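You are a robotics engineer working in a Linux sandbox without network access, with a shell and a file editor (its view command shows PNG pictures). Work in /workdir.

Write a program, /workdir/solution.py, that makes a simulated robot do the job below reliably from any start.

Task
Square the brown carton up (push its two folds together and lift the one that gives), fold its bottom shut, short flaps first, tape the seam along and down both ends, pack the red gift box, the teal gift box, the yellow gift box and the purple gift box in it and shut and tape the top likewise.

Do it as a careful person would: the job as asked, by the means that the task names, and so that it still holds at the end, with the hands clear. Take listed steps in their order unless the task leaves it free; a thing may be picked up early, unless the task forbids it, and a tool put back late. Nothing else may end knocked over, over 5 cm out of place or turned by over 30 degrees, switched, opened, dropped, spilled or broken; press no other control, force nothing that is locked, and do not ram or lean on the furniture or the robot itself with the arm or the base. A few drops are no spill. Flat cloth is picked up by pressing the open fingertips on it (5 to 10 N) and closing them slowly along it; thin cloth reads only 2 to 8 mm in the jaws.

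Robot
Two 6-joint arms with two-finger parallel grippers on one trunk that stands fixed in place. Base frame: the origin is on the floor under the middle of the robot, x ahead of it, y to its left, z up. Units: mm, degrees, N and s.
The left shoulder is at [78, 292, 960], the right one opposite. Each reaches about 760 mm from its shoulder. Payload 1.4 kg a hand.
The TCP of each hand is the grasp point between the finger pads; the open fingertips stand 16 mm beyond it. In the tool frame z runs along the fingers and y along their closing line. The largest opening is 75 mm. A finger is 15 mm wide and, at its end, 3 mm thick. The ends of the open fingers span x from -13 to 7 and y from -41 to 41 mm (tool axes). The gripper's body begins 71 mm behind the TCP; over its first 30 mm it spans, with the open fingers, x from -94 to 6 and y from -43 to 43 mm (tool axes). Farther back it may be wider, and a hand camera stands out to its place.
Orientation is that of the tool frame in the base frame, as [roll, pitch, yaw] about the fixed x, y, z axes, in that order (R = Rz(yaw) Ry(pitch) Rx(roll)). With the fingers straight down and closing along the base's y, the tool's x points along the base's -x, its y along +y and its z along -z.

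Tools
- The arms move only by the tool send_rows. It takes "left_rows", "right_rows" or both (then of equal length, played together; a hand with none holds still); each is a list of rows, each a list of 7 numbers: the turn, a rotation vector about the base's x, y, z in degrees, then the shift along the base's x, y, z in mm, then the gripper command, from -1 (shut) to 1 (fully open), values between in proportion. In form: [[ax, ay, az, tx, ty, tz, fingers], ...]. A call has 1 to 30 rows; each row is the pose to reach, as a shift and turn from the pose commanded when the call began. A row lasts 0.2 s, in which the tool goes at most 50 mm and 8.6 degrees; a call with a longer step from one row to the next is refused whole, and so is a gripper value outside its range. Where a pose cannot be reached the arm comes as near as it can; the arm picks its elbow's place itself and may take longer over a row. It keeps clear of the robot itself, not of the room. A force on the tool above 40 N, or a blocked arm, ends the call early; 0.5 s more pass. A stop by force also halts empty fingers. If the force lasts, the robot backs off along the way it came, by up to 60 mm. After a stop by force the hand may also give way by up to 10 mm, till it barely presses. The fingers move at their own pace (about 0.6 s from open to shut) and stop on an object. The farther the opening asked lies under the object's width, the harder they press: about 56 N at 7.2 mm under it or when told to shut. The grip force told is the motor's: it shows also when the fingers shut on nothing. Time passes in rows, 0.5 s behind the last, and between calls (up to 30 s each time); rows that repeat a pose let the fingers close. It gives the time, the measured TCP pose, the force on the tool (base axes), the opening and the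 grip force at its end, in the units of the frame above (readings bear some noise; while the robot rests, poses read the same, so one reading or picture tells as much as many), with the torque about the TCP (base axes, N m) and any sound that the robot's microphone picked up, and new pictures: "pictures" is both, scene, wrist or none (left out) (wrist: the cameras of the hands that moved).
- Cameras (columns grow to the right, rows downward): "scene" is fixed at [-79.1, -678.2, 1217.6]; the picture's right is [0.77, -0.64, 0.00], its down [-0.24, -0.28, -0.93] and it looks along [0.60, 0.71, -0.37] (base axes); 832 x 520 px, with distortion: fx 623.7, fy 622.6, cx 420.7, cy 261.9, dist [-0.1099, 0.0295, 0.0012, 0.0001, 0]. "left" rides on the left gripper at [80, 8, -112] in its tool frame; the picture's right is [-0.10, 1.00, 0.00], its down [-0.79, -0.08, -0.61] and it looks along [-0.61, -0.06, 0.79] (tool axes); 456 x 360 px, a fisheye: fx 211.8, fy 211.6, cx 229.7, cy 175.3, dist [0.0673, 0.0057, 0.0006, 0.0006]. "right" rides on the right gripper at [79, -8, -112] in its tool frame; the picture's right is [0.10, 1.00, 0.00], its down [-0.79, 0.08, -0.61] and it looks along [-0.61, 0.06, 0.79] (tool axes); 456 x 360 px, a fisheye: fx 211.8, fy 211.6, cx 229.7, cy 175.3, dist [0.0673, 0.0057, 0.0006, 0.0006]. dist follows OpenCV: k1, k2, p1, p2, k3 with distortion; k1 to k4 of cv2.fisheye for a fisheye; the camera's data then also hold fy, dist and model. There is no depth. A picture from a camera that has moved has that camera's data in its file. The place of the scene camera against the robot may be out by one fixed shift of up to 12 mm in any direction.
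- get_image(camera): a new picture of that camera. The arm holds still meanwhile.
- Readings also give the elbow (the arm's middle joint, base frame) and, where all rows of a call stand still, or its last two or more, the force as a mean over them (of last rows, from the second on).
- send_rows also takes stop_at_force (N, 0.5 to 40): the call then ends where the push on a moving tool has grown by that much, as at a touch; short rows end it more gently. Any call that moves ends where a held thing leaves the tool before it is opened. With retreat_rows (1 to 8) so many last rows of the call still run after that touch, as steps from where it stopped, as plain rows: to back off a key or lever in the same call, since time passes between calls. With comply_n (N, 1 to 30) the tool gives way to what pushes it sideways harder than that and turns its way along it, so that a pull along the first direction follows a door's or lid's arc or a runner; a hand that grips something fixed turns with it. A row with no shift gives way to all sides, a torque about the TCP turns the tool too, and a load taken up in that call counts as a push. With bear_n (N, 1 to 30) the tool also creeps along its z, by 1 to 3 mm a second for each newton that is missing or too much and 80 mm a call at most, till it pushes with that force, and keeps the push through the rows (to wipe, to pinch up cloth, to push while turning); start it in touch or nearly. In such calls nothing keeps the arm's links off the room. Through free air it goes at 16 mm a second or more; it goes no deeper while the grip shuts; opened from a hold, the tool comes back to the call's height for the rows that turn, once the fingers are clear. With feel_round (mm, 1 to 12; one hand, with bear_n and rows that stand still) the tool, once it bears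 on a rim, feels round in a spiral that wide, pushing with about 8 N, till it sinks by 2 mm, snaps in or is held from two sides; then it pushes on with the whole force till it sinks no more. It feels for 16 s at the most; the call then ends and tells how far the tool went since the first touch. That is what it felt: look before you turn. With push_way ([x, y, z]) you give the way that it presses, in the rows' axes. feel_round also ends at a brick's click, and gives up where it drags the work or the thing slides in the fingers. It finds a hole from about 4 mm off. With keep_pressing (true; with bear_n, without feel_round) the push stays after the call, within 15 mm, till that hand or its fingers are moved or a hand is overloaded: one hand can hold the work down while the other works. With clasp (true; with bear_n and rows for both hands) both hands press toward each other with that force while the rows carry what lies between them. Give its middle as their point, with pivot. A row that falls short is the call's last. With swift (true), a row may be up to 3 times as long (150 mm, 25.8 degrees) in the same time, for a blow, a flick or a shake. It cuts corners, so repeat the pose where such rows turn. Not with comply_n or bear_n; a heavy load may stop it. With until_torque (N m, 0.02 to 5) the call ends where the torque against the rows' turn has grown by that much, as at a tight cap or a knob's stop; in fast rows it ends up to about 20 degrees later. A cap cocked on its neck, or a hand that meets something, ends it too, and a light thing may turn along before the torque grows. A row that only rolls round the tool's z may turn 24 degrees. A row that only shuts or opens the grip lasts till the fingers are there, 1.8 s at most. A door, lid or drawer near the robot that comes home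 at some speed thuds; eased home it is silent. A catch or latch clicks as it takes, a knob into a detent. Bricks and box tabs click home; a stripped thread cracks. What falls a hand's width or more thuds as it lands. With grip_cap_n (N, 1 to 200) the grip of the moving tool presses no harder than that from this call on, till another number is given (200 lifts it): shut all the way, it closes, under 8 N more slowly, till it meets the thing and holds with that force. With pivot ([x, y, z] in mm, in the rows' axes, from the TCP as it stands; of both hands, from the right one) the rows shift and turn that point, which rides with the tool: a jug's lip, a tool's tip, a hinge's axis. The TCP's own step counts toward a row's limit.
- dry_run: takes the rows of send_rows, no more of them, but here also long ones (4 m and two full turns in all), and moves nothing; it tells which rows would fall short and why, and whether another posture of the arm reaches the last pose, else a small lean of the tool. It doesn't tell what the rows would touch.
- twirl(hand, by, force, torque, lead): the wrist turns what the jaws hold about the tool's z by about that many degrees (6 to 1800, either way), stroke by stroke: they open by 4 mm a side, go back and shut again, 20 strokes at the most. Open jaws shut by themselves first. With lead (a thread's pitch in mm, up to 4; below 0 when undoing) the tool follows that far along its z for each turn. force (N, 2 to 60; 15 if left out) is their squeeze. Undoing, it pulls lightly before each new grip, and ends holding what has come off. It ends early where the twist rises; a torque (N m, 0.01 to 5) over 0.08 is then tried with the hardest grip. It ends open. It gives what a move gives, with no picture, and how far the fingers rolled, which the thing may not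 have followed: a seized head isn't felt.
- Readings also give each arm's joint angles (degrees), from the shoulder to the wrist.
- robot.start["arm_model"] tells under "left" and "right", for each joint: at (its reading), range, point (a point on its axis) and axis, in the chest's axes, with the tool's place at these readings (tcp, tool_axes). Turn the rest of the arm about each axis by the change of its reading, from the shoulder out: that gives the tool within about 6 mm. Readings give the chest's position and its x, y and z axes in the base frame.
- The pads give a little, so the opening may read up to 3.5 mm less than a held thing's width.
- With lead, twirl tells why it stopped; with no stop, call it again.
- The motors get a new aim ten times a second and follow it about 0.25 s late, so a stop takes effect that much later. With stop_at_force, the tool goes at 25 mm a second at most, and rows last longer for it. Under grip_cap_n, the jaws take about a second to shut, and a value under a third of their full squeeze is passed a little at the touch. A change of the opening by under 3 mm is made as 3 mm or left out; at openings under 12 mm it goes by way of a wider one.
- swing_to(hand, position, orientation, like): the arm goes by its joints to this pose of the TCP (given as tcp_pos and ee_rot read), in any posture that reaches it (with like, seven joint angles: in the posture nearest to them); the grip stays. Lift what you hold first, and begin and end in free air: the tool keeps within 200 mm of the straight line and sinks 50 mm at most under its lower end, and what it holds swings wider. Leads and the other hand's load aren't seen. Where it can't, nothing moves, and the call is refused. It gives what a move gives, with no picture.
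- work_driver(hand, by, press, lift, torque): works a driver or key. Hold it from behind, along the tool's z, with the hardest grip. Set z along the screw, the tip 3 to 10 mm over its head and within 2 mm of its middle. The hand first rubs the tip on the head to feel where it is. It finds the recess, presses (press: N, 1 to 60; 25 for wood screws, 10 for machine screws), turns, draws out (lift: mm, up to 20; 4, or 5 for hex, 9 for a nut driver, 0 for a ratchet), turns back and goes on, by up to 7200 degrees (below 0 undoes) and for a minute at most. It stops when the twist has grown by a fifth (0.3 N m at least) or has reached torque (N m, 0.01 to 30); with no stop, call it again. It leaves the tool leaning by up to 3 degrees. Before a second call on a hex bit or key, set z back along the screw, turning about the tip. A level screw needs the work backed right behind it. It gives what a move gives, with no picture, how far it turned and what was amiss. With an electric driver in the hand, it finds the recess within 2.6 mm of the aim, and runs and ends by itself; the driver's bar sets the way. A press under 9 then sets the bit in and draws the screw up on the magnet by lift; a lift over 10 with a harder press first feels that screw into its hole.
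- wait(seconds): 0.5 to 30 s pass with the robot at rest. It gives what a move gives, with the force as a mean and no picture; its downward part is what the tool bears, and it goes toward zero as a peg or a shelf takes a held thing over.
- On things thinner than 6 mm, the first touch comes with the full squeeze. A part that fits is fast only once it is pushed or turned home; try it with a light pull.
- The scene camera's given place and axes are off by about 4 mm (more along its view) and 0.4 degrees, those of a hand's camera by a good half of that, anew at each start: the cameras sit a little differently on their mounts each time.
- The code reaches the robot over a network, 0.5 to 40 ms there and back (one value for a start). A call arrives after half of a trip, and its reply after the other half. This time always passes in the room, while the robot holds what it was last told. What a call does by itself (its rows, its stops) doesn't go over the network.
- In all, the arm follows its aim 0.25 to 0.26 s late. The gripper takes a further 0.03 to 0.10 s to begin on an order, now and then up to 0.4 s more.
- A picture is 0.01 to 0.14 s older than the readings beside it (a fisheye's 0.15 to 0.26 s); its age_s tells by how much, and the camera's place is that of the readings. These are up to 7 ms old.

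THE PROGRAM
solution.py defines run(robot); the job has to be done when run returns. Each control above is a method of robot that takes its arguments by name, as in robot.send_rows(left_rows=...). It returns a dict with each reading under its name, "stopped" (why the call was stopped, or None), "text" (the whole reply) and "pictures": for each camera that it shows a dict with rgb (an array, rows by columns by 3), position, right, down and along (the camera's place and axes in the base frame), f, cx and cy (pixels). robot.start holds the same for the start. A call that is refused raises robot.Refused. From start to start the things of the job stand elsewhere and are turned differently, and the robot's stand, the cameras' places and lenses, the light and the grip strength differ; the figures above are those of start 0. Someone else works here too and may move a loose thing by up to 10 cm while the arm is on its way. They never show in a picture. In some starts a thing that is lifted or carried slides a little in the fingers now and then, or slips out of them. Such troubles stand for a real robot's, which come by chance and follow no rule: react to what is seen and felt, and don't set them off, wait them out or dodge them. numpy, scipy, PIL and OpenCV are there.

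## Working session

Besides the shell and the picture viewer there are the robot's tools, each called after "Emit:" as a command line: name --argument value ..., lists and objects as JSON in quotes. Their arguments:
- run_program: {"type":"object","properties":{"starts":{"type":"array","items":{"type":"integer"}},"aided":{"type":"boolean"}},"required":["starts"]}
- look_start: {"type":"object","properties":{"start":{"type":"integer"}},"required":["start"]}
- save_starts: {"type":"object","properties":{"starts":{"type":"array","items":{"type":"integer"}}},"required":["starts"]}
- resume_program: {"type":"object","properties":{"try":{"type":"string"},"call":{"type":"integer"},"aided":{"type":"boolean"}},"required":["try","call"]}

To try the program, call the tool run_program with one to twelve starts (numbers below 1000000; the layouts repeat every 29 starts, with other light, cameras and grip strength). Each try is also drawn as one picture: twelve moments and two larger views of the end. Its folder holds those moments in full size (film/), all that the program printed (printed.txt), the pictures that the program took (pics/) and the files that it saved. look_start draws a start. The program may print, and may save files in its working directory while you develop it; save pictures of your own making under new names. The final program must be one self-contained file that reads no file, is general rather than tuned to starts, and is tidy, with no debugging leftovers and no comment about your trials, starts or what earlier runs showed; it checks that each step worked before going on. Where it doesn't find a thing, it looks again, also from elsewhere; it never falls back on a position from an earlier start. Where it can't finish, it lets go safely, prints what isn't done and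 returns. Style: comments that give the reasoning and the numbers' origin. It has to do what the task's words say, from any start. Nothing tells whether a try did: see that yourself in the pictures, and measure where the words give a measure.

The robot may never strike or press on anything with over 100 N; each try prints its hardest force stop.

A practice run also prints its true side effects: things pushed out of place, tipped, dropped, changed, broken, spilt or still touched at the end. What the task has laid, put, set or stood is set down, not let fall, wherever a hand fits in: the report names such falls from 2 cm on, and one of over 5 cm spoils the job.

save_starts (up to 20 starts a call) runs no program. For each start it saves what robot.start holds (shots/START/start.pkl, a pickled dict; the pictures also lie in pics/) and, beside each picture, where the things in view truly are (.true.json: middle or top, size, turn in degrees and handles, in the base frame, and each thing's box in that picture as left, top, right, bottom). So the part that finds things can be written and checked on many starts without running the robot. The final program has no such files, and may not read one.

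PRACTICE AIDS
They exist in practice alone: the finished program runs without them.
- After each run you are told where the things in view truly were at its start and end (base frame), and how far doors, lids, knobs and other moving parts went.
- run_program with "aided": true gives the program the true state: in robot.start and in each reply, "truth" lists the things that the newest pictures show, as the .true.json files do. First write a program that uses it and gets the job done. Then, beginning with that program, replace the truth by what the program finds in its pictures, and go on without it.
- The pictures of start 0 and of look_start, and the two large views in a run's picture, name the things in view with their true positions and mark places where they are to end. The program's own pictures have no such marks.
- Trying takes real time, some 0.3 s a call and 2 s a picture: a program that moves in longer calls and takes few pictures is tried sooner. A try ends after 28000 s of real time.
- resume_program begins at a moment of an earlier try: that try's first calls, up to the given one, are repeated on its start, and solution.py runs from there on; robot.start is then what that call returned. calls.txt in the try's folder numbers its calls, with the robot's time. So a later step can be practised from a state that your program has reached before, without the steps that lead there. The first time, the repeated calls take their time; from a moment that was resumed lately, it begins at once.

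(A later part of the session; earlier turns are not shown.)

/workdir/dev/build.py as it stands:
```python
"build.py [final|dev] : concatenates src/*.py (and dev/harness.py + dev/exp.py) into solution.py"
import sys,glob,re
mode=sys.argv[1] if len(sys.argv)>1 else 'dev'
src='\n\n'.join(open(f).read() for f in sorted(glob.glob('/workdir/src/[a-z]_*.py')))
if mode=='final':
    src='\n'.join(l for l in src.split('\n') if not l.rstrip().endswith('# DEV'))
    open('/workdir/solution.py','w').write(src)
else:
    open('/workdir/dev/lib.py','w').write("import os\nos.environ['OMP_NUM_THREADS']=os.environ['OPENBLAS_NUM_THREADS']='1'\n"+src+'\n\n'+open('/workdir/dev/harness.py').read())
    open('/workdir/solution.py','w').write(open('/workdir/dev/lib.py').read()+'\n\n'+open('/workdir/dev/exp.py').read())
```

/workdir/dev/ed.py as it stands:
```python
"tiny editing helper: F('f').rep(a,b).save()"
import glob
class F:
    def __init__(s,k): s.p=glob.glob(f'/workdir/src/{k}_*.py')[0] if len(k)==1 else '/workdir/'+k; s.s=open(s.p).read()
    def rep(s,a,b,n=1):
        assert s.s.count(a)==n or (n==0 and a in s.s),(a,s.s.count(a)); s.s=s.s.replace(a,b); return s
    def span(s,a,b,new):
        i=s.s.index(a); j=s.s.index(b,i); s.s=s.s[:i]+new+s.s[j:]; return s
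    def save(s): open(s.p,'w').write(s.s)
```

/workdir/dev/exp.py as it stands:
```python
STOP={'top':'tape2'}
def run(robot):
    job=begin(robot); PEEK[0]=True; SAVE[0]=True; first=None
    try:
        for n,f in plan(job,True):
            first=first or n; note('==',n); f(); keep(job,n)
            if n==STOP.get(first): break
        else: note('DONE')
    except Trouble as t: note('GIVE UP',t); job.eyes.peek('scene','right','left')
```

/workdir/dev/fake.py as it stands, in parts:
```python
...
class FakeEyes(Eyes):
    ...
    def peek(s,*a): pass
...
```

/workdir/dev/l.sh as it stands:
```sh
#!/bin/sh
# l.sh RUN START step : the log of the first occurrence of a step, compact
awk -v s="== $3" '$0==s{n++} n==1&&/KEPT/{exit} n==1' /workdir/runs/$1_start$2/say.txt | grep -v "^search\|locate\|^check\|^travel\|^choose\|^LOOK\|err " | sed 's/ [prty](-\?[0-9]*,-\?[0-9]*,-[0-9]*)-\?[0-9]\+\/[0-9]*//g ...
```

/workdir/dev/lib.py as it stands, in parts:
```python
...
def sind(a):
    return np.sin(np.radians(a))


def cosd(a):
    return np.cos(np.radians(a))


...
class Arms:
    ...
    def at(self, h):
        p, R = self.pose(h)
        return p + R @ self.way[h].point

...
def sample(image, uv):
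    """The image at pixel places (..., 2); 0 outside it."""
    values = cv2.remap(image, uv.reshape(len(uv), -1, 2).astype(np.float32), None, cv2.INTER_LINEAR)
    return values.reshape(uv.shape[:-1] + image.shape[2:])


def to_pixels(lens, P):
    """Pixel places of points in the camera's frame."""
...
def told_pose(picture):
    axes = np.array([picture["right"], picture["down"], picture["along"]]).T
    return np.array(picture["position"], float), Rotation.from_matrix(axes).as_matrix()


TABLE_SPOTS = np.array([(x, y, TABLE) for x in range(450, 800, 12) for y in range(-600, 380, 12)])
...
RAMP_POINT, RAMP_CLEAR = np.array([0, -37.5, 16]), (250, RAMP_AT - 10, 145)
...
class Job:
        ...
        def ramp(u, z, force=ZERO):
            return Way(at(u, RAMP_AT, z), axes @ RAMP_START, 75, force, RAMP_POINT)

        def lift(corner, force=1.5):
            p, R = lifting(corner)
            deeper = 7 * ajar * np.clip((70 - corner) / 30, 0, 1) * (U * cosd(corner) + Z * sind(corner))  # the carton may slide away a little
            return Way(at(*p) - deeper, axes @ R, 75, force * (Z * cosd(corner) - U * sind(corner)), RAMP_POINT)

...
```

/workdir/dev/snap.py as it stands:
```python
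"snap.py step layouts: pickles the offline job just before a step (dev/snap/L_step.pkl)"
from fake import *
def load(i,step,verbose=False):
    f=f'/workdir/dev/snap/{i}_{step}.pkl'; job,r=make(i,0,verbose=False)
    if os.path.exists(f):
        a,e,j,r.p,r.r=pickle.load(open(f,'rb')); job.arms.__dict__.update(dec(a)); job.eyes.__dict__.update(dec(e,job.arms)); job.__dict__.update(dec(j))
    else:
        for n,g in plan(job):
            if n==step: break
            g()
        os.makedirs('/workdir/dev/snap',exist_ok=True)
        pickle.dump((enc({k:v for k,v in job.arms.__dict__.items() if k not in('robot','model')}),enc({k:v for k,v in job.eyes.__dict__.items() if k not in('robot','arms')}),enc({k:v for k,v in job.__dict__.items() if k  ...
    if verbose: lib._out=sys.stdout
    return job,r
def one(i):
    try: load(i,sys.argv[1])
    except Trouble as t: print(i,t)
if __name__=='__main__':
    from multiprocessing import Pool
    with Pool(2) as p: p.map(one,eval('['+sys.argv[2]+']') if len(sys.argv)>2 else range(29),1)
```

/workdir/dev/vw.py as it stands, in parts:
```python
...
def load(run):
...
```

```bash
cd /workdir/dev; python3 - <<'E'
from ed import F
F('f').rep('''            away = [lift(45, 0), ramp(0, 0)._replace(at=at(*RAMP_CLEAR))]
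''','''            self.eyes.peek('scene', 'right')  # DEV
            away = [lift(45, 0), ramp(0, 0)._replace(at=at(*RAMP_CLEAR))]
''').rep('''        self.box = opened(0.58 * widest if ajar else 12)
''','''        self.eyes.peek('scene', 'left')  # DEV
        self.box = opened(0.58 * widest if ajar else 12)
''').save()
E
sed -i "s/^STOP=.*/STOP={'open2':'open2'}/" exp.py; python3 build.py
```

```text
(no output)
```

Emit:
resume_program --try "090_start148" --call 79 --aided true

```text
start 148: the program ran to its end; ended at 304 s after 65 calls; force stops 0; side effects: none; picture: runs/091_start148/film.png
truly, at the start (base frame, mm): red gift box middle [584.0, 84.0, 786.0], turned 92.0 degrees; brown carton inside top [432.0, -123.0, 818.0], turned -106.0 degrees; teal gift box middle [586.0, 184.0, 786.0], turned 85.0 degrees; yellow gift box middle [484.0, 87.0, 786.0], turned 87.0 degrees; purple gift box middle [486.0, 186.0, 786.0], turned 94.0 degrees; brown carton front bottom flap middle [389.0, -111.0, 742.0], turned to 0.0 degrees (shut 90.0, open 0.0); brown carton left bottom flap middle [403.0, -78.0, 748.0], turned to 0.0 degrees (shut 90.0, open 0.0); brown carton back bottom flap middle [347.0, -255.0, 751.0], turned to 0.0 degrees (shut 90.0, open 0.0); brown carton right bottom flap middle [341.0, -289.0, 744.0], turned to -0.0 degrees (shut 90.0, open 0.0); brown carton left wall middle [484.0, -102.0, 748.0], turned to 2.0 degrees (shut 90.0, open 0.0); brown carton back wall middle [432.0, -280.0, 751.0], turned to 178.0 degrees (shut 90.0, open 0.0); brown carton right wall middle [422.0, -314.0, 744.0], turned to 2.0 degrees (shut 90.0, open 0.0); brown carton left top flap middle [566.0, -126.0, 748.0], turned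 to 0.0 degrees (shut 90.0, open 0.0); brown carton front top flap middle [560.0, -161.0, 742.0], turned to 0.0 degrees (shut 90.0, open 0.0); gift board middle [535.0, 135.0, 744.0], turned 89.0 degrees; brown carton back top flap middle [517.0, -305.0, 751.0], turned to 0.0 degrees (shut 90.0, open 0.0)
truly, at the end (base frame, mm): brown carton middle [328.0, -108.0, 742.0], turned -98.0 degrees; red gift box middle [584.0, 84.0, 786.0], turned 92.0 degrees; brown carton inside top [284.0, -101.0, 818.0], turned -98.0 degrees; teal gift box middle [586.0, 184.0, 786.0], turned 85.0 degrees; yellow gift box middle [484.0, 87.0, 786.0], turned 87.0 degrees; purple gift box middle [486.0, 186.0, 786.0], turned 94.0 degrees; brown carton back bottom flap middle [231.0, -162.0, 880.0], turned to -1.0 degrees (shut 90.0, open 0.0); brown carton back wall middle [319.0, -175.0, 879.0], turned to 117.1 degrees (shut 90.0, open 0.0); brown carton left bottom flap middle [255.0, -19.0, 811.0], turned to 0.4 degrees (shut 90.0, open 0.0); brown carton back top flap middle [407.0, -188.0, 879.0], turned to 0.2 degrees (shut 90.0, open 0.0); brown carton left wall middle [339.0, -31.0, 811.0], turned to 62.9 degrees (shut 90.0, open 0.0); brown carton right bottom flap middle [224.0, -240.0, 809.0], turned to 0.2 degrees (shut 90.0, open 0.0); brown carton right wall middle [308.0, -252.0, 810.0], turned to 62.9 degrees (shut 90.0, open 0.0); brown carton front bottom flap middle [241.0, -95.0, 741.0], turned to -0.9 degrees (shut 90.0, open 0.0); brown carton left top flap middle [424.0, -43.0, 811.0], turned to 0.0 degrees (shut 90.0, open 0.0); brown carton right top flap middle [392.0, -264.0, 809.0], turned to -0.0 degrees (shut 90.0, open 0.0)
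truly, parts that move: brown carton front bottom flap turns from 90 (shut) to 0 (open) degrees: 0 at the start, -1.6 to 0.1 on the way, -0.9 at the end; brown carton left bottom flap turns from 90 (shut) to 0 (open) degrees: 0 at the start, 0 to 0.4 on the way, 0.4 at the end; brown carton back bottom flap turns from 90 (shut) to 0 (open) degrees: 0 at the start, -1.3 to 0.5 on the way, -1 at the end; brown carton right bottom flap turns from 90 (shut) to 0 (open) degrees: -0 at the start, -5.8 to 1.5 on the way, 0.2 at the end; brown carton left wall turns from 90 (shut) to 0 (open) degrees: 2 at the start, 2 to 119.8 on the way, 62.9 at the end; brown carton back wall turns from 90 (shut) to 0 (open) degrees: 178 at the start, 60.2 to 178 on the way, 117.1 at the end; brown carton right wall turns from 90 (shut) to 0 (open) degrees: 2 at the start, 2 to 119.8 on the way, 62.9 at the end; brown carton left top flap turns from 90 (shut) to 0 (open) degrees: 0 at the start, 0 to 0 on the way, 0 at the end
```

```bash
cd /workdir; dev/l.sh 091 148 open2 | head -24; ls runs/091_start148/pics | head -20; cat dev/pic.py
```

```text
== open2
lie 0.0 0.0 [ 476.3 -126. -100.6]
widest 123
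80 162s l(-56,37,94) e(-1,4,-1) F(1,-2,-2) r(199,44,12) e(0,0,-2) F(0,0,0) o75 
sight [0.2 1.5 0.2] [-1.9 -2.5 0.8] 84 138
83 163s l(-56,17,93) e(0,3,-2) F(1,-1,-1) r(202,24,12) e(3,1,-1) F(-1,-1,0) o75 
84 164s l(-55,14,95) e(0,0,0) F(0,-1,-1) r(199,22,14) e(0,-1,0) F(-1,0,0) o75 
85 166s l(-55,-12,100) e(0,-1,-1) F(0,0,0) r(198,-7,12) e(-1,2,-1) F(-1,-1,0) o75 
86 168s l(-54,-12,90) e(1,-1,2) F(0,-1,0) r(200,-18,15) e(1,-1,1) F(-1,-3,0) o75 
87 170s l(-54,-10,71) e(1,0,2) F(1,-1,-1) 
88 174s l(-51,-11,68) e(4,6,1) F(1,-12,-4) L73/12 
ledge 5.8
89 177s r(178,-18,11) e(6,-1,-3) F(-2,-3,-1) o75 
90 180s r(148,51,13) e(0,-5,0) F(0,3,0) o75 
91 184s r(-42,109,15) e(-1,4,2) F(-1,-1,0) o75 
92 194s | (484,-89,809)y-100 RW=120 t0
94 199s r(129,89,15) e(-5,12,1) F(-1,-4,-1) o75 | (469,-174,800)y-100 RBF=-6 RW=49 t0
97 203s l(-57,129,103) e(-2,-4,0) F(-1,1,1) r(174,125,22) e(-3,-3,-1) F(1,2,1) o75 | (443,-228,820)y-98 FBF=-2 RBF=-5 RW=62 t3
100 209s l(-333,174,242) e(-1,-1,-4) F(0,0,0) o75 r(3,170,182) e(1,-5,-1) F(1,3,-1) o75 
104 216s r(2,173,181) e(0,-3,-2) F(0,2,0) o75 
108 220s l(-253,178,211) e(0,-1,-1) F(0,1,0) o75 r(245,174,134) e(-2,-1,-3) F(0,1,0) o75 
110 223s l(-277,152,-89) e(2,0,3) F(0,-1,-1) o75 
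112 225s l(-305,168,-25) e(2,1,1) F(0,0,0) o75 
101_left.json
101_left.png
102_right.json
102_right.png
115_scene.json
115_scene.png
117_scene.json
117_scene.png
118_right.json
118_right.png
120_scene.json
120_scene.png
121_left.json
121_left.png
123_scene.json
123_scene.png
124_right.json
124_right.png
125_left.json
125_left.png
"pic.py run start [height] call... : the pictures of these calls side by side -> dev/z.png"
import sys,glob,cv2,numpy as np
d=f'/workdir/runs/{sys.argv[1]}_start{sys.argv[2]}/'
calls=[int(l.split()[0]) for l in open(d+'calls.txt') if 'get_image' in l]
fs=sorted(glob.glob(d+'pics/*.png'),key=lambda p:int(p.split('/')[-1].split('_')[0]))[3:]
M=dict(zip(calls[::-1],fs[::-1])); A=[int(a) for a in sys.argv[3:] if a[0]!='h']; H=int(next((a[1:] for a in sys.argv[3:] if a[0]=='h'),400))
ims=[]
for c in A:
    c=min(M,key=lambda k:abs(k-c)); im=cv2.imread(M[c]); im=cv2.resize(im,(im.shape[1]*H//im.shape[0],H)); cv2.putText(im,str(c),(5,20),0,.7,(0,255,255),2); ims.append(im)
rows=[[]]
for im in ims:
    if sum(i.shape[1] for i in rows[-1])+im.shape[1]>1700: rows.append([])
    rows[-1].append(im)
rows=[np.hstack(r) for r in rows]; W=max(r.shape[1] for r in rows)
cv2.imwrite('/workdir/dev/z.png',np.vstack([np.pad(r,((0,0),(0,W-r.shape[1]),(0,0))) for r in rows]))
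```

```bash
cd /workdir; python3 dev/pic.py 091 148 h420 93 95 96 98 101
```

```text
(no output)
```

View /workdir/dev/z.png

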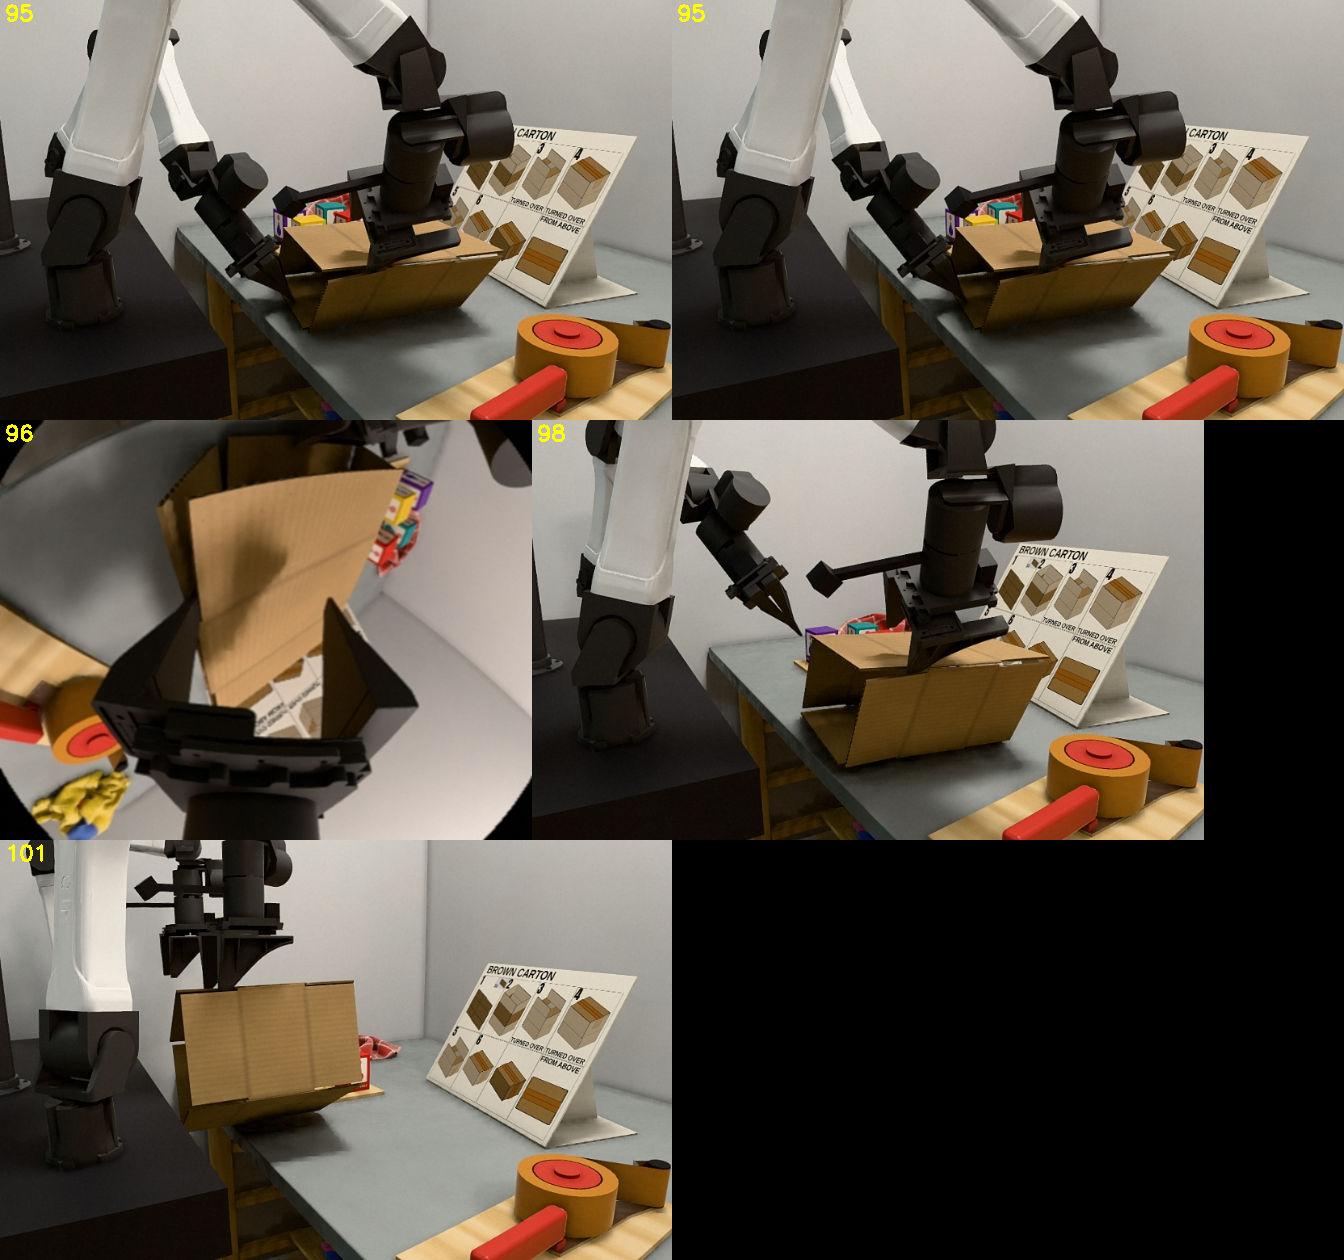

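```bash
cd /workdir/dev; python3 - <<'E'
from ed import F
F('f').rep('''            deeper = 7 * ajar * np.clip((70 - corner) / 30, 0, 1) * (U * cosd(corner) + Z * sind(corner))  # the carton may slide away a little
''','''            deeper = ajar * (6 + corner / 15) * (U * cosd(corner) + Z * sind(corner))  # at the fold, the tip would slip between the flaps
''').rep('''ramp(245, 0, -1.5 * Z) if ajar else ramp(252, 0, -1.5 * Z - 4 * U)}''','''ramp(246, 0, -1.5 * Z - 2 * U) if ajar else ramp(252, 0, -1.5 * Z - 4 * U)}''').rep('''np.linspace(widest, 45, 7)]})''','''np.linspace(widest, widest / 2, 7)]})''').rep('''away = [lift(45, 0), ramp''','''away = [lift(widest / 2, 0), ramp''').save()
E
python3 build.py; cat t21.py | head -30; cat all.py | head -40
```

```text
"t21.py step next layouts: one step offline from snapshots, notes shown"
from snap import *
import io
def one(i):
    job,r=load(i,sys.argv[1]); lib._out=o=io.StringIO(); out=[]
    for name,f in plan(job):
        if name==sys.argv[2]: break
        r.low={}
        try: f()
        except Trouble as t: out.append(f'**{name}: {t}'); break
        out.append(name+':'+','.join(f'{k}{v}' for k,v in r.low.items() if v<12))
    return f'{i} {I(job.box.centre[:2])} '+' '.join(out)+' '+' ; '.join(l for l in o.getvalue().split('\n') if l.startswith(tuple(os.environ.get('K','end').split(','))))
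if __name__=='__main__':
    from multiprocessing import Pool
    with Pool(2) as p:
        for s in p.imap(one,eval('['+sys.argv[3]+']')): print(s,flush=True)
"all.py layouts [v]: offline run of the whole plan"
import sys; sys.path.insert(0,'/workdir/dev')
from fake import *
def one(i,seed=0,verbose=False):
    job,r=make(i,seed,verbose=verbose); out=[]; t0=time.process_time()
    for name,f in plan(job):
        r.low={}
        if verbose: print('==',name)
        try: f()
        except Trouble as t: out.append(f'**{name}: {t}'); break
        bad={k:v for k,v in r.low.items() if v<{'m':1,'c':-99,'o':0,'b':0,'g':10}[k[0]] and not(k[0]=='b' and name in('short','long','top','long2','toplong')) and not(name[:3] in('tap','pac','hom') and k[2:] in('0','3','4') and v>-14)}
        if verbose: print('   ',r.low,round(r.t))
        if bad: out.append(name+':'+','.join(f'{k}{v}' for k,v in bad.items()))
    return f'{i} [{r.t:.0f}s cpu{time.process_time()-t0:.0f}] '+' '.join(out)
if __name__=='__main__':
    a=sys.argv[1]; L=range(29) if a=='all' else eval('['+a+']'); seed=int(os.environ.get('SEED',0))
    if len(sys.argv)>2: print(one(L[0],seed,True))
    else:
        from multiprocessing import Pool; from functools import partial
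        with Pool(int(os.environ.get('N',2))) as p:
            for s in p.imap(partial(one,seed=seed),L): print(s,flush=True)
```

```bash
cd /workdir; grep -n "KEPT open " runs/090_start169/say.txt runs/090_start167/say.txt; cat dev/lk.py dev/sv.py
```

```text
runs/090_start169/say.txt:135:=== KEPT open at call 77
runs/090_start167/say.txt:135:=== KEPT open at call 79
"lk.py: helpers to replay looks offline"
from fake import *
import glob,io
from sv import CAM
def takes(run,s): return {int(f.split('take')[-1][:-4]):f for f in glob.glob(f'/workdir/runs/{run}_start{s}/take*.pkl')}
def eyes_at(run,s,calls):
    "Eyes as they were at the last of these calls, and the views"
    F_=takes(run,s); T=[pickle.load(open(F_[c],'rb')) for c in calls]; job,r=make(0); A=job.arms
    a,e,j,_,_,m=pickle.load(open(f'/workdir/runs/{run}_start{s}/state.pkl','rb'))
    for h in SIDE: A[h].offset.value[:],A[h].mounting.value[:]=m[h]
    E=Eyes.__new__(Eyes); E.__dict__.update(dec(e,A)); E.__dict__.update(dec(T[0][6],A)); E.arms=A; TRUTH.clear(); TRUTH.update(T[-1][4])
    return E,[View(E.cameras[t[0]],*t[1:4]) for t in T],dec(T[0][5])
def show(V,things,k=3,size=110,name='/workdir/dev/z.png',cols=4,others=()):
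    ims=[]
    for t in things:
      for v in V:
        b=t.blocks(); c=v.project(np.mean([x.centre for x in b],0)[None])[0]; im=np.clip(v.image*165*(.6+.4*v.usable[...,None]),0,255).astype(np.uint8)
        M=np.array([[k,0,(size/2-c[0])*k],[0,k,(size/2-c[1])*k]]); im=cv2.warpAffine(im,M,(size*k,size*k),flags=cv2.INTER_CUBIC)
        e=find_edges(v,t,b,others,3); i,l,_,_=outline(v,b,others); P=lambda u:tuple((u@M[:,:2].T+M[:,2]).round().astype(int))
        if len(i):
            for u in v.project(placed(b,i,l)): cv2.circle(im,P(u),1,(255,0,255),-1)
            for u in e.found: cv2.circle(im,P(u),1,(0,255,0),-1)
        ims.append(im)
    while len(ims)%cols: ims.append(ims[0]*0)
    cv2.imwrite(name,np.vstack([np.hstack(ims[j:j+cols]) for j in range(0,len(ims),cols)])[...,::-1])
    return ims
def true_place(name):
    T=TRUTH['red tape gun' if name=='gun' else name+' gift box']; p=np.array(T['centre'],float)+(name=='gun')*yawed(T['yaw'])@[36.5,7.5,0]; return Place(np.array([*p[:2],ON_BOARD]),T['yaw'])
"sv.py RUN START..: the survey again, offline, from saved pictures"
from fake import *
import glob,io
def one(s):
    d=f'/workdir/runs/{sys.argv[1]}_start{s}'; T=[pickle.load(open(f,'rb')) for f in sorted(glob.glob(d+'/take*.pkl'),key=lambda f:int(f.split('take')[-1][:-4]))[:20]]
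    job,r=make(0); lib._out=out=io.StringIO(); A=job.arms
    for h in SIDE: A[h].offset.value[:]=0
    e=Eyes.__new__(Eyes); e.__dict__.update(dec(T[0][6],A)); e.arms=A; TRUTH.clear(); [TRUTH.update(t[4]) for t in T]
    st=dec(T[0][6],A); e.cameras=CAM(T,A)
    n=[k for k,t in enumerate(T) if t[0]=='scene'][1]
    e.tour=lambda b:[View(e.cameras[t[0]],*t[1:4]) for t in T[:n+1]]
    try: e.survey()
    except Trouble as t: note(t)
    return str(s)+' '+'\n'.join(l[:230] for l in out.getvalue().split('\n') if l[:4] in('fits','flat','not ') or 'locate' in l and len(sys.argv)==3)
def CAM(T,A):
    C={'scene':Camera(T[0][1])}
    for h in SIDE:
        t=next(t for t in T if t[0]==h); C[h]=Camera(t[1],A[h],TOLD[h].forward(t[2]-A[h].beyond(t[2])))
    return C
if __name__=='__main__':
    from multiprocessing import Pool
    with Pool(2) as p:
        for x in p.imap(one,sys.argv[2:]): print(x)
```

Emit:
resume_program --try "090_start169" --call 77 --aided true

```text
start 169: the program ran to its end; ended at 213 s after 25 calls; force stops 0; side effects: none; picture: runs/092_start169/film.png
truly, at the start (base frame, mm): red gift box middle [455.0, 30.0, 786.0], turned 19.0 degrees; brown carton inside top [419.0, -168.0, 818.0], turned -86.0 degrees; teal gift box middle [551.0, 57.0, 786.0], turned 12.0 degrees; yellow gift box middle [427.0, 126.0, 786.0], turned 14.0 degrees; purple gift box middle [523.0, 153.0, 786.0], turned 21.0 degrees; gift board middle [489.0, 92.0, 744.0], turned 16.0 degrees; brown carton left bottom flap middle [377.0, -135.0, 748.0], turned to 0.0 degrees (shut 90.0, open 0.0); brown carton front bottom flap middle [375.0, -171.0, 742.0], turned to 0.0 degrees (shut 90.0, open 0.0); brown carton left wall middle [461.0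, -130.0, 748.0], turned to 2.0 degrees (shut 90.0, open 0.0); brown carton back bottom flap middle [384.0, -320.0, 751.0], turned to 0.0 degrees (shut 90.0, open 0.0); brown carton right bottom flap middle [390.0, -355.0, 744.0], turned to -0.0 degrees (shut 90.0, open 0.0); brown carton left top flap middle [546.0, -125.0, 748.0], turned to 0.0 degrees (shut 90.0, open 0.0); brown carton back wall middle [473.0, -315.0, 751.0], turned to 178.0 degrees (shut 90.0, open 0.0); brown carton front top flap middle [552.0, -159.0, 742.0], turned to 0.0 degrees (shut 90.0, open 0.0); brown carton right wall middle [475.0, -350.0, 744.0], turned to 2.0 degrees (shut 90.0, open 0.0)
truly, at the end (base frame, mm): brown carton middle [493.0, -178.0, 742.0], turned -101.0 degrees; red gift box middle [455.0, 30.0, 786.0], turned 19.0 degrees; teal gift box middle [551.0, 57.0, 786.0], turned 12.0 degrees; yellow gift box middle [427.0, 126.0, 786.0], turned 14.0 degrees; purple gift box middle [523.0, 153.0, 786.0], turned 21.0 degrees; brown carton back bottom flap middle [393.0, -222.0, 881.0], turned to 0.4 degrees (shut 90.0, open 0.0); brown carton left bottom flap middle [424.0, -83.0, 813.0], turned to 0.4 degrees (shut 90.0, open 0.0); brown carton back wall middle [481.0, -239.0, 882.0], turned to 114.8 degrees (shut 90.0, open 0.0); brown carton right bottom flap middle [382.0, -301.0, 811.0], turned to 1.4 degrees (shut 90.0, open 0.0); brown carton front bottom flap middle [405.0, -161.0, 742.0], turned to -0.0 degrees (shut 90.0, open 0.0); brown carton left wall middle [508.0, -99.0, 813.0], turned to 65.2 degrees (shut 90.0, open 0.0); brown carton right wall middle [465.0, -318.0, 811.0], turned to 65.2 degrees (shut 90.0, open 0.0); brown carton back top flap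 middle [568.0, -256.0, 882.0], turned to 0.0 degrees (shut 90.0, open 0.0); gift board middle [489.0, 92.0, 744.0], turned 16.0 degrees; brown carton left top flap middle [591.0, -115.0, 813.0], turned to 0.0 degrees (shut 90.0, open 0.0); brown carton right top flap middle [549.0, -334.0, 811.0], turned to -0.0 degrees (shut 90.0, open 0.0)
truly, parts that move: brown carton left bottom flap turns from 90 (shut) to 0 (open) degrees: 0 at the start, 0 to 0.4 on the way, 0.4 at the end; brown carton front bottom flap turns from 90 (shut) to 0 (open) degrees: 0 at the start, -1.3 to 0.1 on the way, -0 at the end; brown carton left wall turns from 90 (shut) to 0 (open) degrees: 2 at the start, 2 to 115.7 on the way, 65.2 at the end; brown carton back bottom flap turns from 90 (shut) to 0 (open) degrees: 0 at the start, 0 to 0.5 on the way, 0.4 at the end; brown carton right bottom flap turns from 90 (shut) to 0 (open) degrees: -0 at the start, -0 to 1.7 on the way, 1.4 at the end; brown carton left top flap turns from 90 (shut) to 0 (open) degrees: 0 at the start, 0 to 0 on the way, 0 at the end; brown carton back wall turns from 90 (shut) to 0 (open) degrees: 178 at the start, 64.3 to 178 on the way, 114.8 at the end; brown carton front top flap turns from 90 (shut) to 0 (open) degrees: 0 at the start, 0 to 0.2 on the way, 0.2 at the end
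```

```bash
cd /workdir; dev/l.sh 092 169 open2 | head -24; sed -n '1,/KEPT survey/p' runs/090_start160/say.txt | grep -i "locate\|GIVE\|fits" | head -30 | cut -c1-130; python3 dev/pic.py 090 160 h300 2 3 4 6 8 10 14 22 26
```

```text
== open2
lie 0.6 0.0 [ 490. -175. -100.]
widest 115
78 165s l(-58,35,95) e(-2,0,0) F(0,0,-1) r(200,47,14) e(2,2,0) F(-1,-1,0) o74 
sight [ 0.7 -1.5 -0.2] [ 0.5 -0.2 0. ] 85 135
81 166s l(-55,18,92) e(1,3,-3) F(0,0,-1) r(200,27,13) e(1,2,0) F(-1,-1,0) o74 
82 167s l(-56,14,95) e(-1,0,0) F(0,0,0) r(198,24,13) e(0,0,0) F(-1,-1,0) o74 
83 168s l(-57,-10,101) e(-2,1,0) F(0,-1,-1) r(196,-7,13) e(-2,0,0) F(0,-1,0) o74 
84 170s l(-52,-9,92) e(3,0,4) F(0,-1,-1) r(200,-18,13) e(1,-2,0) F(0,-2,0) o74 
85 172s l(-56,-11,71) e(0,-2,1) F(0,-1,0) 
86 177s l(-53,-13,67) e(2,3,1) F(1,-11,-4) L73/11 
ledge 2.7
87 180s r(170,-18,15) e(-3,-2,2) F(-1,-1,0) o74 
88 184s r(150,50,15) e(2,-5,2) F(-1,3,0) o74 
89 188s r(-19,106,13) e(-1,4,0) F(-2,-1,0) o74 
90 198s | (499,-146,811)y-101 RBF=2 RW=116 t0
92 201s r(104,98,13) e(-4,4,-1) F(0,0,0) o74 | (488,-208,812)y-101 RW=66 t0
95 206s l(-57,129,102) e(-2,-6,-1) F(-1,2,1) r(173,128,25) e(-3,-2,1) F(1,1,0) o74 | (486,-208,812)y-101 RW=65 t0
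98 211s l(-382,179,272) e(1,1,-1) F(0,-1,0) o75 r(-51,177,206) e(-2,-1,0) F(0,0,0) o74 
102 213s 
  locate brown [ 487.7 -200.8  -89.8] 98 108
  locate red [468.2 126.3   4.2 748.    0. ] 49 101
  locate teal [478.6  25.6  79.1 748.    0. ] 38 74
  locate yellow [568.4 128.2  -1.9 748.    0. ] 37 75
  locate purple [578.1  20.4  35.4 748.    0. ] 22 42
  locate teal [478.6  25.6  79.1 748.    0. ] 38 74
  locate yellow [568.4 128.2  -1.9 748.    0. ] 37 75
  locate purple [578.1  20.4  35.4 748.    0. ] 22 42
  locate teal [473.5  26.8  -1.  748.    0. ] 36 73
  locate yellow [574.5 142.9  68.4 748.    0. ] 17 35
  locate purple [578.8  31.3  -8.3 748.    0. ] 23 45
  locate red [ 571.2 -545.6    6.4  748.     0. ] 73 170
  locate brown [ 488.  -198.7  -89.8] 97 107
  locate red [468.  126.4   4.6 748.    0. ] 52 104
  locate teal [472.9  25.2  81.3 748.    0. ] 36 70
  locate yellow [569.  128.1  -2.2 748.    0. ] 36 70
  locate purple [570.7  27.2   6.  748.    0. ] 61 104
  locate teal [472.9  25.2  81.3 748.    0. ] 36 70
  locate yellow [569.  128.1  -2.2 748.    0. ] 36 70
  locate teal [471.4  25.5  -4.7 748.    0. ] 33 64
  locate yellow [569.  128.1  -2.2 748.    0. ] 36 70
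  locate red [ 571.  -546.2    6.6  748.     0. ] 68 162
  locate brown [ 488.  -198.6  -89.8] 96 106
  locate red [475.9 119.6   4.  748.    0. ] 40 83
  locate teal [477.7  19.4  85.9 748.    0. ] 35 65
  locate yellow [576.7 120.6  -1.4 748.    0. ] 35 73
  locate purple [577.7  19.8   4.1 748.    0. ] 42 83
  locate red [475.9 119.6   4.  748.    0. ] 39 82
  locate teal [477.7  19.4  85.9 748.    0. ] 35 65
  locate yellow [576.7 120.6  -1.4 748.    0. ] 35 73
```

View /workdir/dev/z.png

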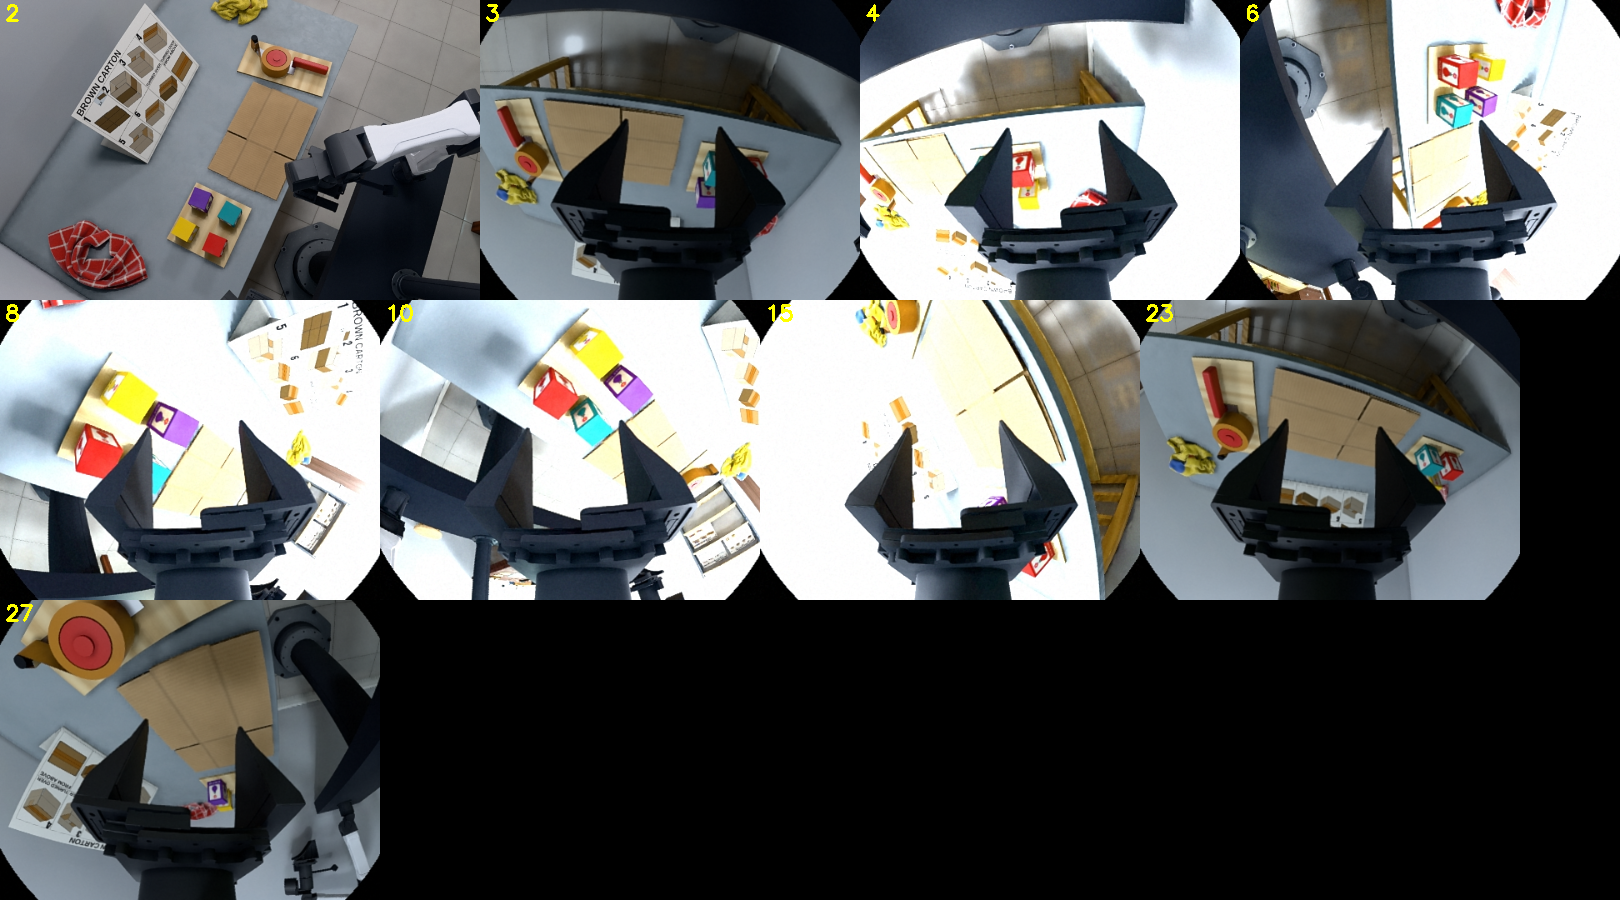

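```bash
cd /workdir; ls shots | tr '\n' ' '; cat > dev/t29.py <<'E'
from fake import *
import glob
rows=[]
for f in sorted(glob.glob('/workdir/shots/*/start.pkl'),key=lambda f:int(f.split('/')[-2])):
    s=pickle.load(open(f,'rb')); out=[]
    for n in ('scene','left','right'):
        p=s['pictures'][n]; pos,ax=told_pose(p); uv=to_pixels(p,(TABLE_SPOTS-pos)@ax); im=p['rgb'].astype(np.float32); v=sample(im,uv)
        pale=(np.ptp(v,axis=1)<0.3*v.mean(1))&(v.mean(1)>60)
        out.append(int(np.median(v[pale].mean(1))) if pale.sum()>20 else 0)
    rows.append((f.split('/')[-2],out))
print(' '.join(f'{a}:{b[0]}/{b[1]}/{b[2]}' for a,b in rows))
E
cd dev; python3 t29.py; python3 - <<'E'
import cv2,numpy as np,glob
fs=sorted(glob.glob('/workdir/runs/090_start160/pics/00[0-2]*.png'))[:3]; print(fs)
cv2.imwrite('/workdir/dev/z.png',np.hstack([cv2.resize(cv2.imread(f),(400,300)) for f in fs]))
E
```

```text
0 1 10 11 12 13 14 15 16 17 18 19 2 20 21 22 23 24 25 26 27 28 3 4 5 6 7 8 9 0:168/170/157 1:155/158/138 2:164/146/149 3:163/160/152 4:152/152/143 5:162/156/153 6:159/169/163 7:164/145/165 8:156/124/163 9:147/135/163 10:148/151/173 11:136/127/128 12:145/144/139 13:167/166/132 14:157/147/143 15:151/146/159 16:164/161/173 17:161/151/159 18:171/177/171 19:174/147/182 20:188/145/156 21:158/165/154 22:145/146/127 23:154/145/150 24:169/158/146 25:155/138/150 26:161/180/161 27:154/176/177 28:150/155/159
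['/workdir/runs/090_start160/pics/000_left.png', '/workdir/runs/090_start160/pics/000_right.png', '/workdir/runs/090_start160/pics/000_scene.png']
```

View /workdir/dev/z.png

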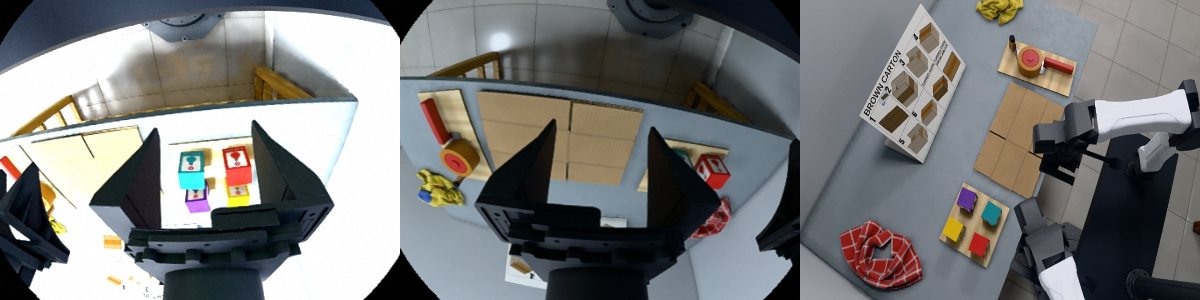

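Emit:
save_starts --starts '[500,501,502,503,504,505,506,507,508,509,510,511,512,513,514,515,516,517,518,519]'

```text
shots/500: start.pkl, pics/000_scene.true.json, pics/000_right.true.json, pics/000_left.true.json
shots/501: start.pkl, pics/000_scene.true.json, pics/000_right.true.json, pics/000_left.true.json
shots/502: start.pkl, pics/000_scene.true.json, pics/000_right.true.json, pics/000_left.true.json
shots/503: start.pkl, pics/000_scene.true.json, pics/000_right.true.json, pics/000_left.true.json
shots/504: start.pkl, pics/000_scene.true.json, pics/000_right.true.json, pics/000_left.true.json
shots/505: start.pkl, pics/000_scene.true.json, pics/000_right.true.json, pics/000_left.true.json
shots/506: start.pkl, pics/000_scene.true.json, pics/000_right.true.json, pics/000_left.true.json
shots/507: start.pkl, pics/000_scene.true.json, pics/000_right.true.json, pics/000_left.true.json
shots/508: start.pkl, pics/000_scene.true.json, pics/000_right.true.json, pics/000_left.true.json
shots/509: start.pkl, pics/000_scene.true.json, pics/000_right.true.json, pics/000_left.true.json
shots/510: start.pkl, pics/000_scene.true.json, pics/000_right.true.json, pics/000_left.true.json
shots/511: start.pkl, pics/000_scene.true.json, pics/000_right.true.json, pics/000_left.true.json
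shots/512: start.pkl, pics/000_scene.true.json, pics/000_right.true.json, pics/000_left.true.json
shots/513: start.pkl, pics/000_scene.true.json, pics/000_right.true.json, pics/000_left.true.json
shots/514: start.pkl, pics/000_scene.true.json, pics/000_right.true.json, pics/000_left.true.json
shots/515: start.pkl, pics/000_scene.true.json, pics/000_right.true.json, pics/000_left.true.json
shots/516: start.pkl, pics/000_scene.true.json, pics/000_right.true.json, pics/000_left.true.json
shots/517: start.pkl, pics/000_scene.true.json, pics/000_right.true.json, pics/000_left.true.json
shots/518: start.pkl, pics/000_scene.true.json, pics/000_right.true.json, pics/000_left.true.json
shots/519: start.pkl, pics/000_scene.true.json, pics/000_right.true.json, pics/000_left.true.json
```

Emit:
save_starts --starts '[520,521,522,523,524,525,526,527,528,529,530,531,532,533,534,535,536,537,538,539]'

```text
shots/520: start.pkl, pics/000_scene.true.json, pics/000_right.true.json, pics/000_left.true.json
shots/521: start.pkl, pics/000_scene.true.json, pics/000_right.true.json, pics/000_left.true.json
shots/522: start.pkl, pics/000_scene.true.json, pics/000_right.true.json, pics/000_left.true.json
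shots/523: start.pkl, pics/000_scene.true.json, pics/000_right.true.json, pics/000_left.true.json
shots/524: start.pkl, pics/000_scene.true.json, pics/000_right.true.json, pics/000_left.true.json
shots/525: start.pkl, pics/000_scene.true.json, pics/000_right.true.json, pics/000_left.true.json
shots/526: start.pkl, pics/000_scene.true.json, pics/000_right.true.json, pics/000_left.true.json
shots/527: start.pkl, pics/000_scene.true.json, pics/000_right.true.json, pics/000_left.true.json
shots/528: start.pkl, pics/000_scene.true.json, pics/000_right.true.json, pics/000_left.true.json
shots/529: start.pkl, pics/000_scene.true.json, pics/000_right.true.json, pics/000_left.true.json
shots/530: start.pkl, pics/000_scene.true.json, pics/000_right.true.json, pics/000_left.true.json
shots/531: start.pkl, pics/000_scene.true.json, pics/000_right.true.json, pics/000_left.true.json
shots/532: start.pkl, pics/000_scene.true.json, pics/000_right.true.json, pics/000_left.true.json
shots/533: start.pkl, pics/000_scene.true.json, pics/000_right.true.json, pics/000_left.true.json
shots/534: start.pkl, pics/000_scene.true.json, pics/000_right.true.json, pics/000_left.true.json
shots/535: start.pkl, pics/000_scene.true.json, pics/000_right.true.json, pics/000_left.true.json
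shots/536: start.pkl, pics/000_scene.true.json, pics/000_right.true.json, pics/000_left.true.json
shots/537: start.pkl, pics/000_scene.true.json, pics/000_right.true.json, pics/000_left.true.json
shots/538: start.pkl, pics/000_scene.true.json, pics/000_right.true.json, pics/000_left.true.json
shots/539: start.pkl, pics/000_scene.true.json, pics/000_right.true.json, pics/000_left.true.json
```

Emit:
save_starts --starts '[540,541,542,543,544,545,546,547,548,549,550,551,552,553,554,555,556,557,558,559]'

```text
shots/540: start.pkl, pics/000_scene.true.json, pics/000_right.true.json, pics/000_left.true.json
shots/541: start.pkl, pics/000_scene.true.json, pics/000_right.true.json, pics/000_left.true.json
shots/542: start.pkl, pics/000_scene.true.json, pics/000_right.true.json, pics/000_left.true.json
shots/543: start.pkl, pics/000_scene.true.json, pics/000_right.true.json, pics/000_left.true.json
shots/544: start.pkl, pics/000_scene.true.json, pics/000_right.true.json, pics/000_left.true.json
shots/545: start.pkl, pics/000_scene.true.json, pics/000_right.true.json, pics/000_left.true.json
shots/546: start.pkl, pics/000_scene.true.json, pics/000_right.true.json, pics/000_left.true.json
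shots/547: start.pkl, pics/000_scene.true.json, pics/000_right.true.json, pics/000_left.true.json
shots/548: start.pkl, pics/000_scene.true.json, pics/000_right.true.json, pics/000_left.true.json
shots/549: start.pkl, pics/000_scene.true.json, pics/000_right.true.json, pics/000_left.true.json
shots/550: start.pkl, pics/000_scene.true.json, pics/000_right.true.json, pics/000_left.true.json
shots/551: start.pkl, pics/000_scene.true.json, pics/000_right.true.json, pics/000_left.true.json
shots/552: start.pkl, pics/000_scene.true.json, pics/000_right.true.json, pics/000_left.true.json
shots/553: start.pkl, pics/000_scene.true.json, pics/000_right.true.json, pics/000_left.true.json
shots/554: start.pkl, pics/000_scene.true.json, pics/000_right.true.json, pics/000_left.true.json
shots/555: start.pkl, pics/000_scene.true.json, pics/000_right.true.json, pics/000_left.true.json
shots/556: start.pkl, pics/000_scene.true.json, pics/000_right.true.json, pics/000_left.true.json
shots/557: start.pkl, pics/000_scene.true.json, pics/000_right.true.json, pics/000_left.true.json
shots/558: start.pkl, pics/000_scene.true.json, pics/000_right.true.json, pics/000_left.true.json
shots/559: start.pkl, pics/000_scene.true.json, pics/000_right.true.json, pics/000_left.true.json
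```

```bash
cd /workdir/dev; python3 t29.py | tr ' ' '\n' | tail -60 | tr '\n' ' '
```

```text
500:134/139/143 501:162/154/162 502:126/159/104 503:150/141/178 504:148/160/139 505:175/162/135 506:151/169/145 507:154/153/137 508:159/147/167 509:117/159/140 510:156/133/141 511:164/156/178 512:135/157/158 513:157/173/172 514:113/154/156 515:157/150/176 516:165/130/167 517:154/172/157 518:145/152/142 519:142/141/135 520:136/120/127 521:218/142/164 522:126/130/145 523:156/117/149 524:163/130/136 525:185/173/172 526:156/131/132 527:151/148/134 528:120/151/138 529:164/172/170 530:164/139/154 531:153/160/157 532:162/156/163 533:127/148/136 534:163/132/178 535:143/140/130 536:151/134/119 537:141/148/176 538:153/142/136 539:137/128/144 540:152/159/166 541:163/141/163 542:156/144/166 543:157/196/142 544:145/137/142 545:149/141/162 546:145/147/176 547:145/155/152 548:167/140/156 549:163/170/168 550:140/149/143 551:143/157/155 552:142/140/140 553:168/132/151 554:167/150/177 555:134/136/127 556:117/172/151 557:126/147/130 558:150/144/136 559:151/145/170 
```

```bash
cd /workdir; for s in 145 146 151 162 163 172; do echo "$s: $(grep '^tape \|^sounds' runs/090_start$s/say.txt | head -20 | sed 's/^tape -\?[0-9.]* -\?[0-9]* //; s/sounds/\n  S/' | tr '\n' ' ' | cut -c1-420)"; done
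```

```text
145:    S [2 10 2] [2.7 2.4] [2.8 2.4] [2.9 2.2] [2.2] [2.1] [2.1] [2.2] [1.3 1.7] []    S [2 10 3] [1.8 2.7] [1.8 2.7] [1.8 2.8 2.6] [1.9 2.6] [2.0 2.5] [2.1 2.5] [2.1 2.8] [0.9] [] 
146:    S [3 11 2] [2.6 2.3] [2.6 2.1] [2.6 2.1] [2.1] [2.0] [2.0] [2.1] [1.6] [2.1]    S [2 10 3] [2.6 2.5] [2.5 2.4] [2.7 2.4] [2.4] [1.7 2.3] [1.7 2.3] [1.8 2.5] [0.8 1.5] [1.6] 
151:    S [2 11 2] [2.6 2.5] [2.6 2.4] [2.6 2.3] [2.3] [0.6 2.2] [0.7 2.2] [0.8 2.3] [2.1] []    S [2 9 3] [2.6 2.7] [2.6 2.7] [2.7 2.7] [0.7 2.6] [0.7 2.6] [0.8 2.6] [1.0 2.7] [2.0] [] 
162:    S [1 9 3] [2.5 2.2] [2.3 2.5 2.1] [2.0 2.0] [1.6 2.0] [1.4 2.0] [1.2 1.9] [1.1 1.9] [1.3 1.8] []    S [2 10 4] [2.5 2.5 2.4] [2.1 2.5 2.4] [1.8 2.3] [1.4 2.3] [1.2 2.3] [1.1 2.3] [1.0 2.5] [1.1 1.8] [] 
163:    S [2 10 2] [2.0 2.5] [2.0] [2.0 2.0] [2.0 2.0] [2.0 2.0] [2.1 2.0] [2.2 2.0] [1.4] []    S [2 10 3] [2.3 2.5 2.6] [2.2 2.4 2.5] [2.3 2.4 2.4] [2.2 2.4] [2.4 2.3] [2.4 2.2] [2.5 2.0] [1.1] [] 
172:    S [2 11 3] [2.2 2.7 2.5] [2.2 2.7 2.4] [2.2 2.7 2.3] [2.2 2.2] [2.2 2.2] [2.3 2.2] [2.5 2.0] [1.9] []    S [2 11 3] [2.4 2.7] [2.4 2.7 2.7] [2.4 2.7 2.7] [2.5 2.6] [2.7 2.6] [2.7 2.6] [2.6 2.7] [1.0] [] 
```

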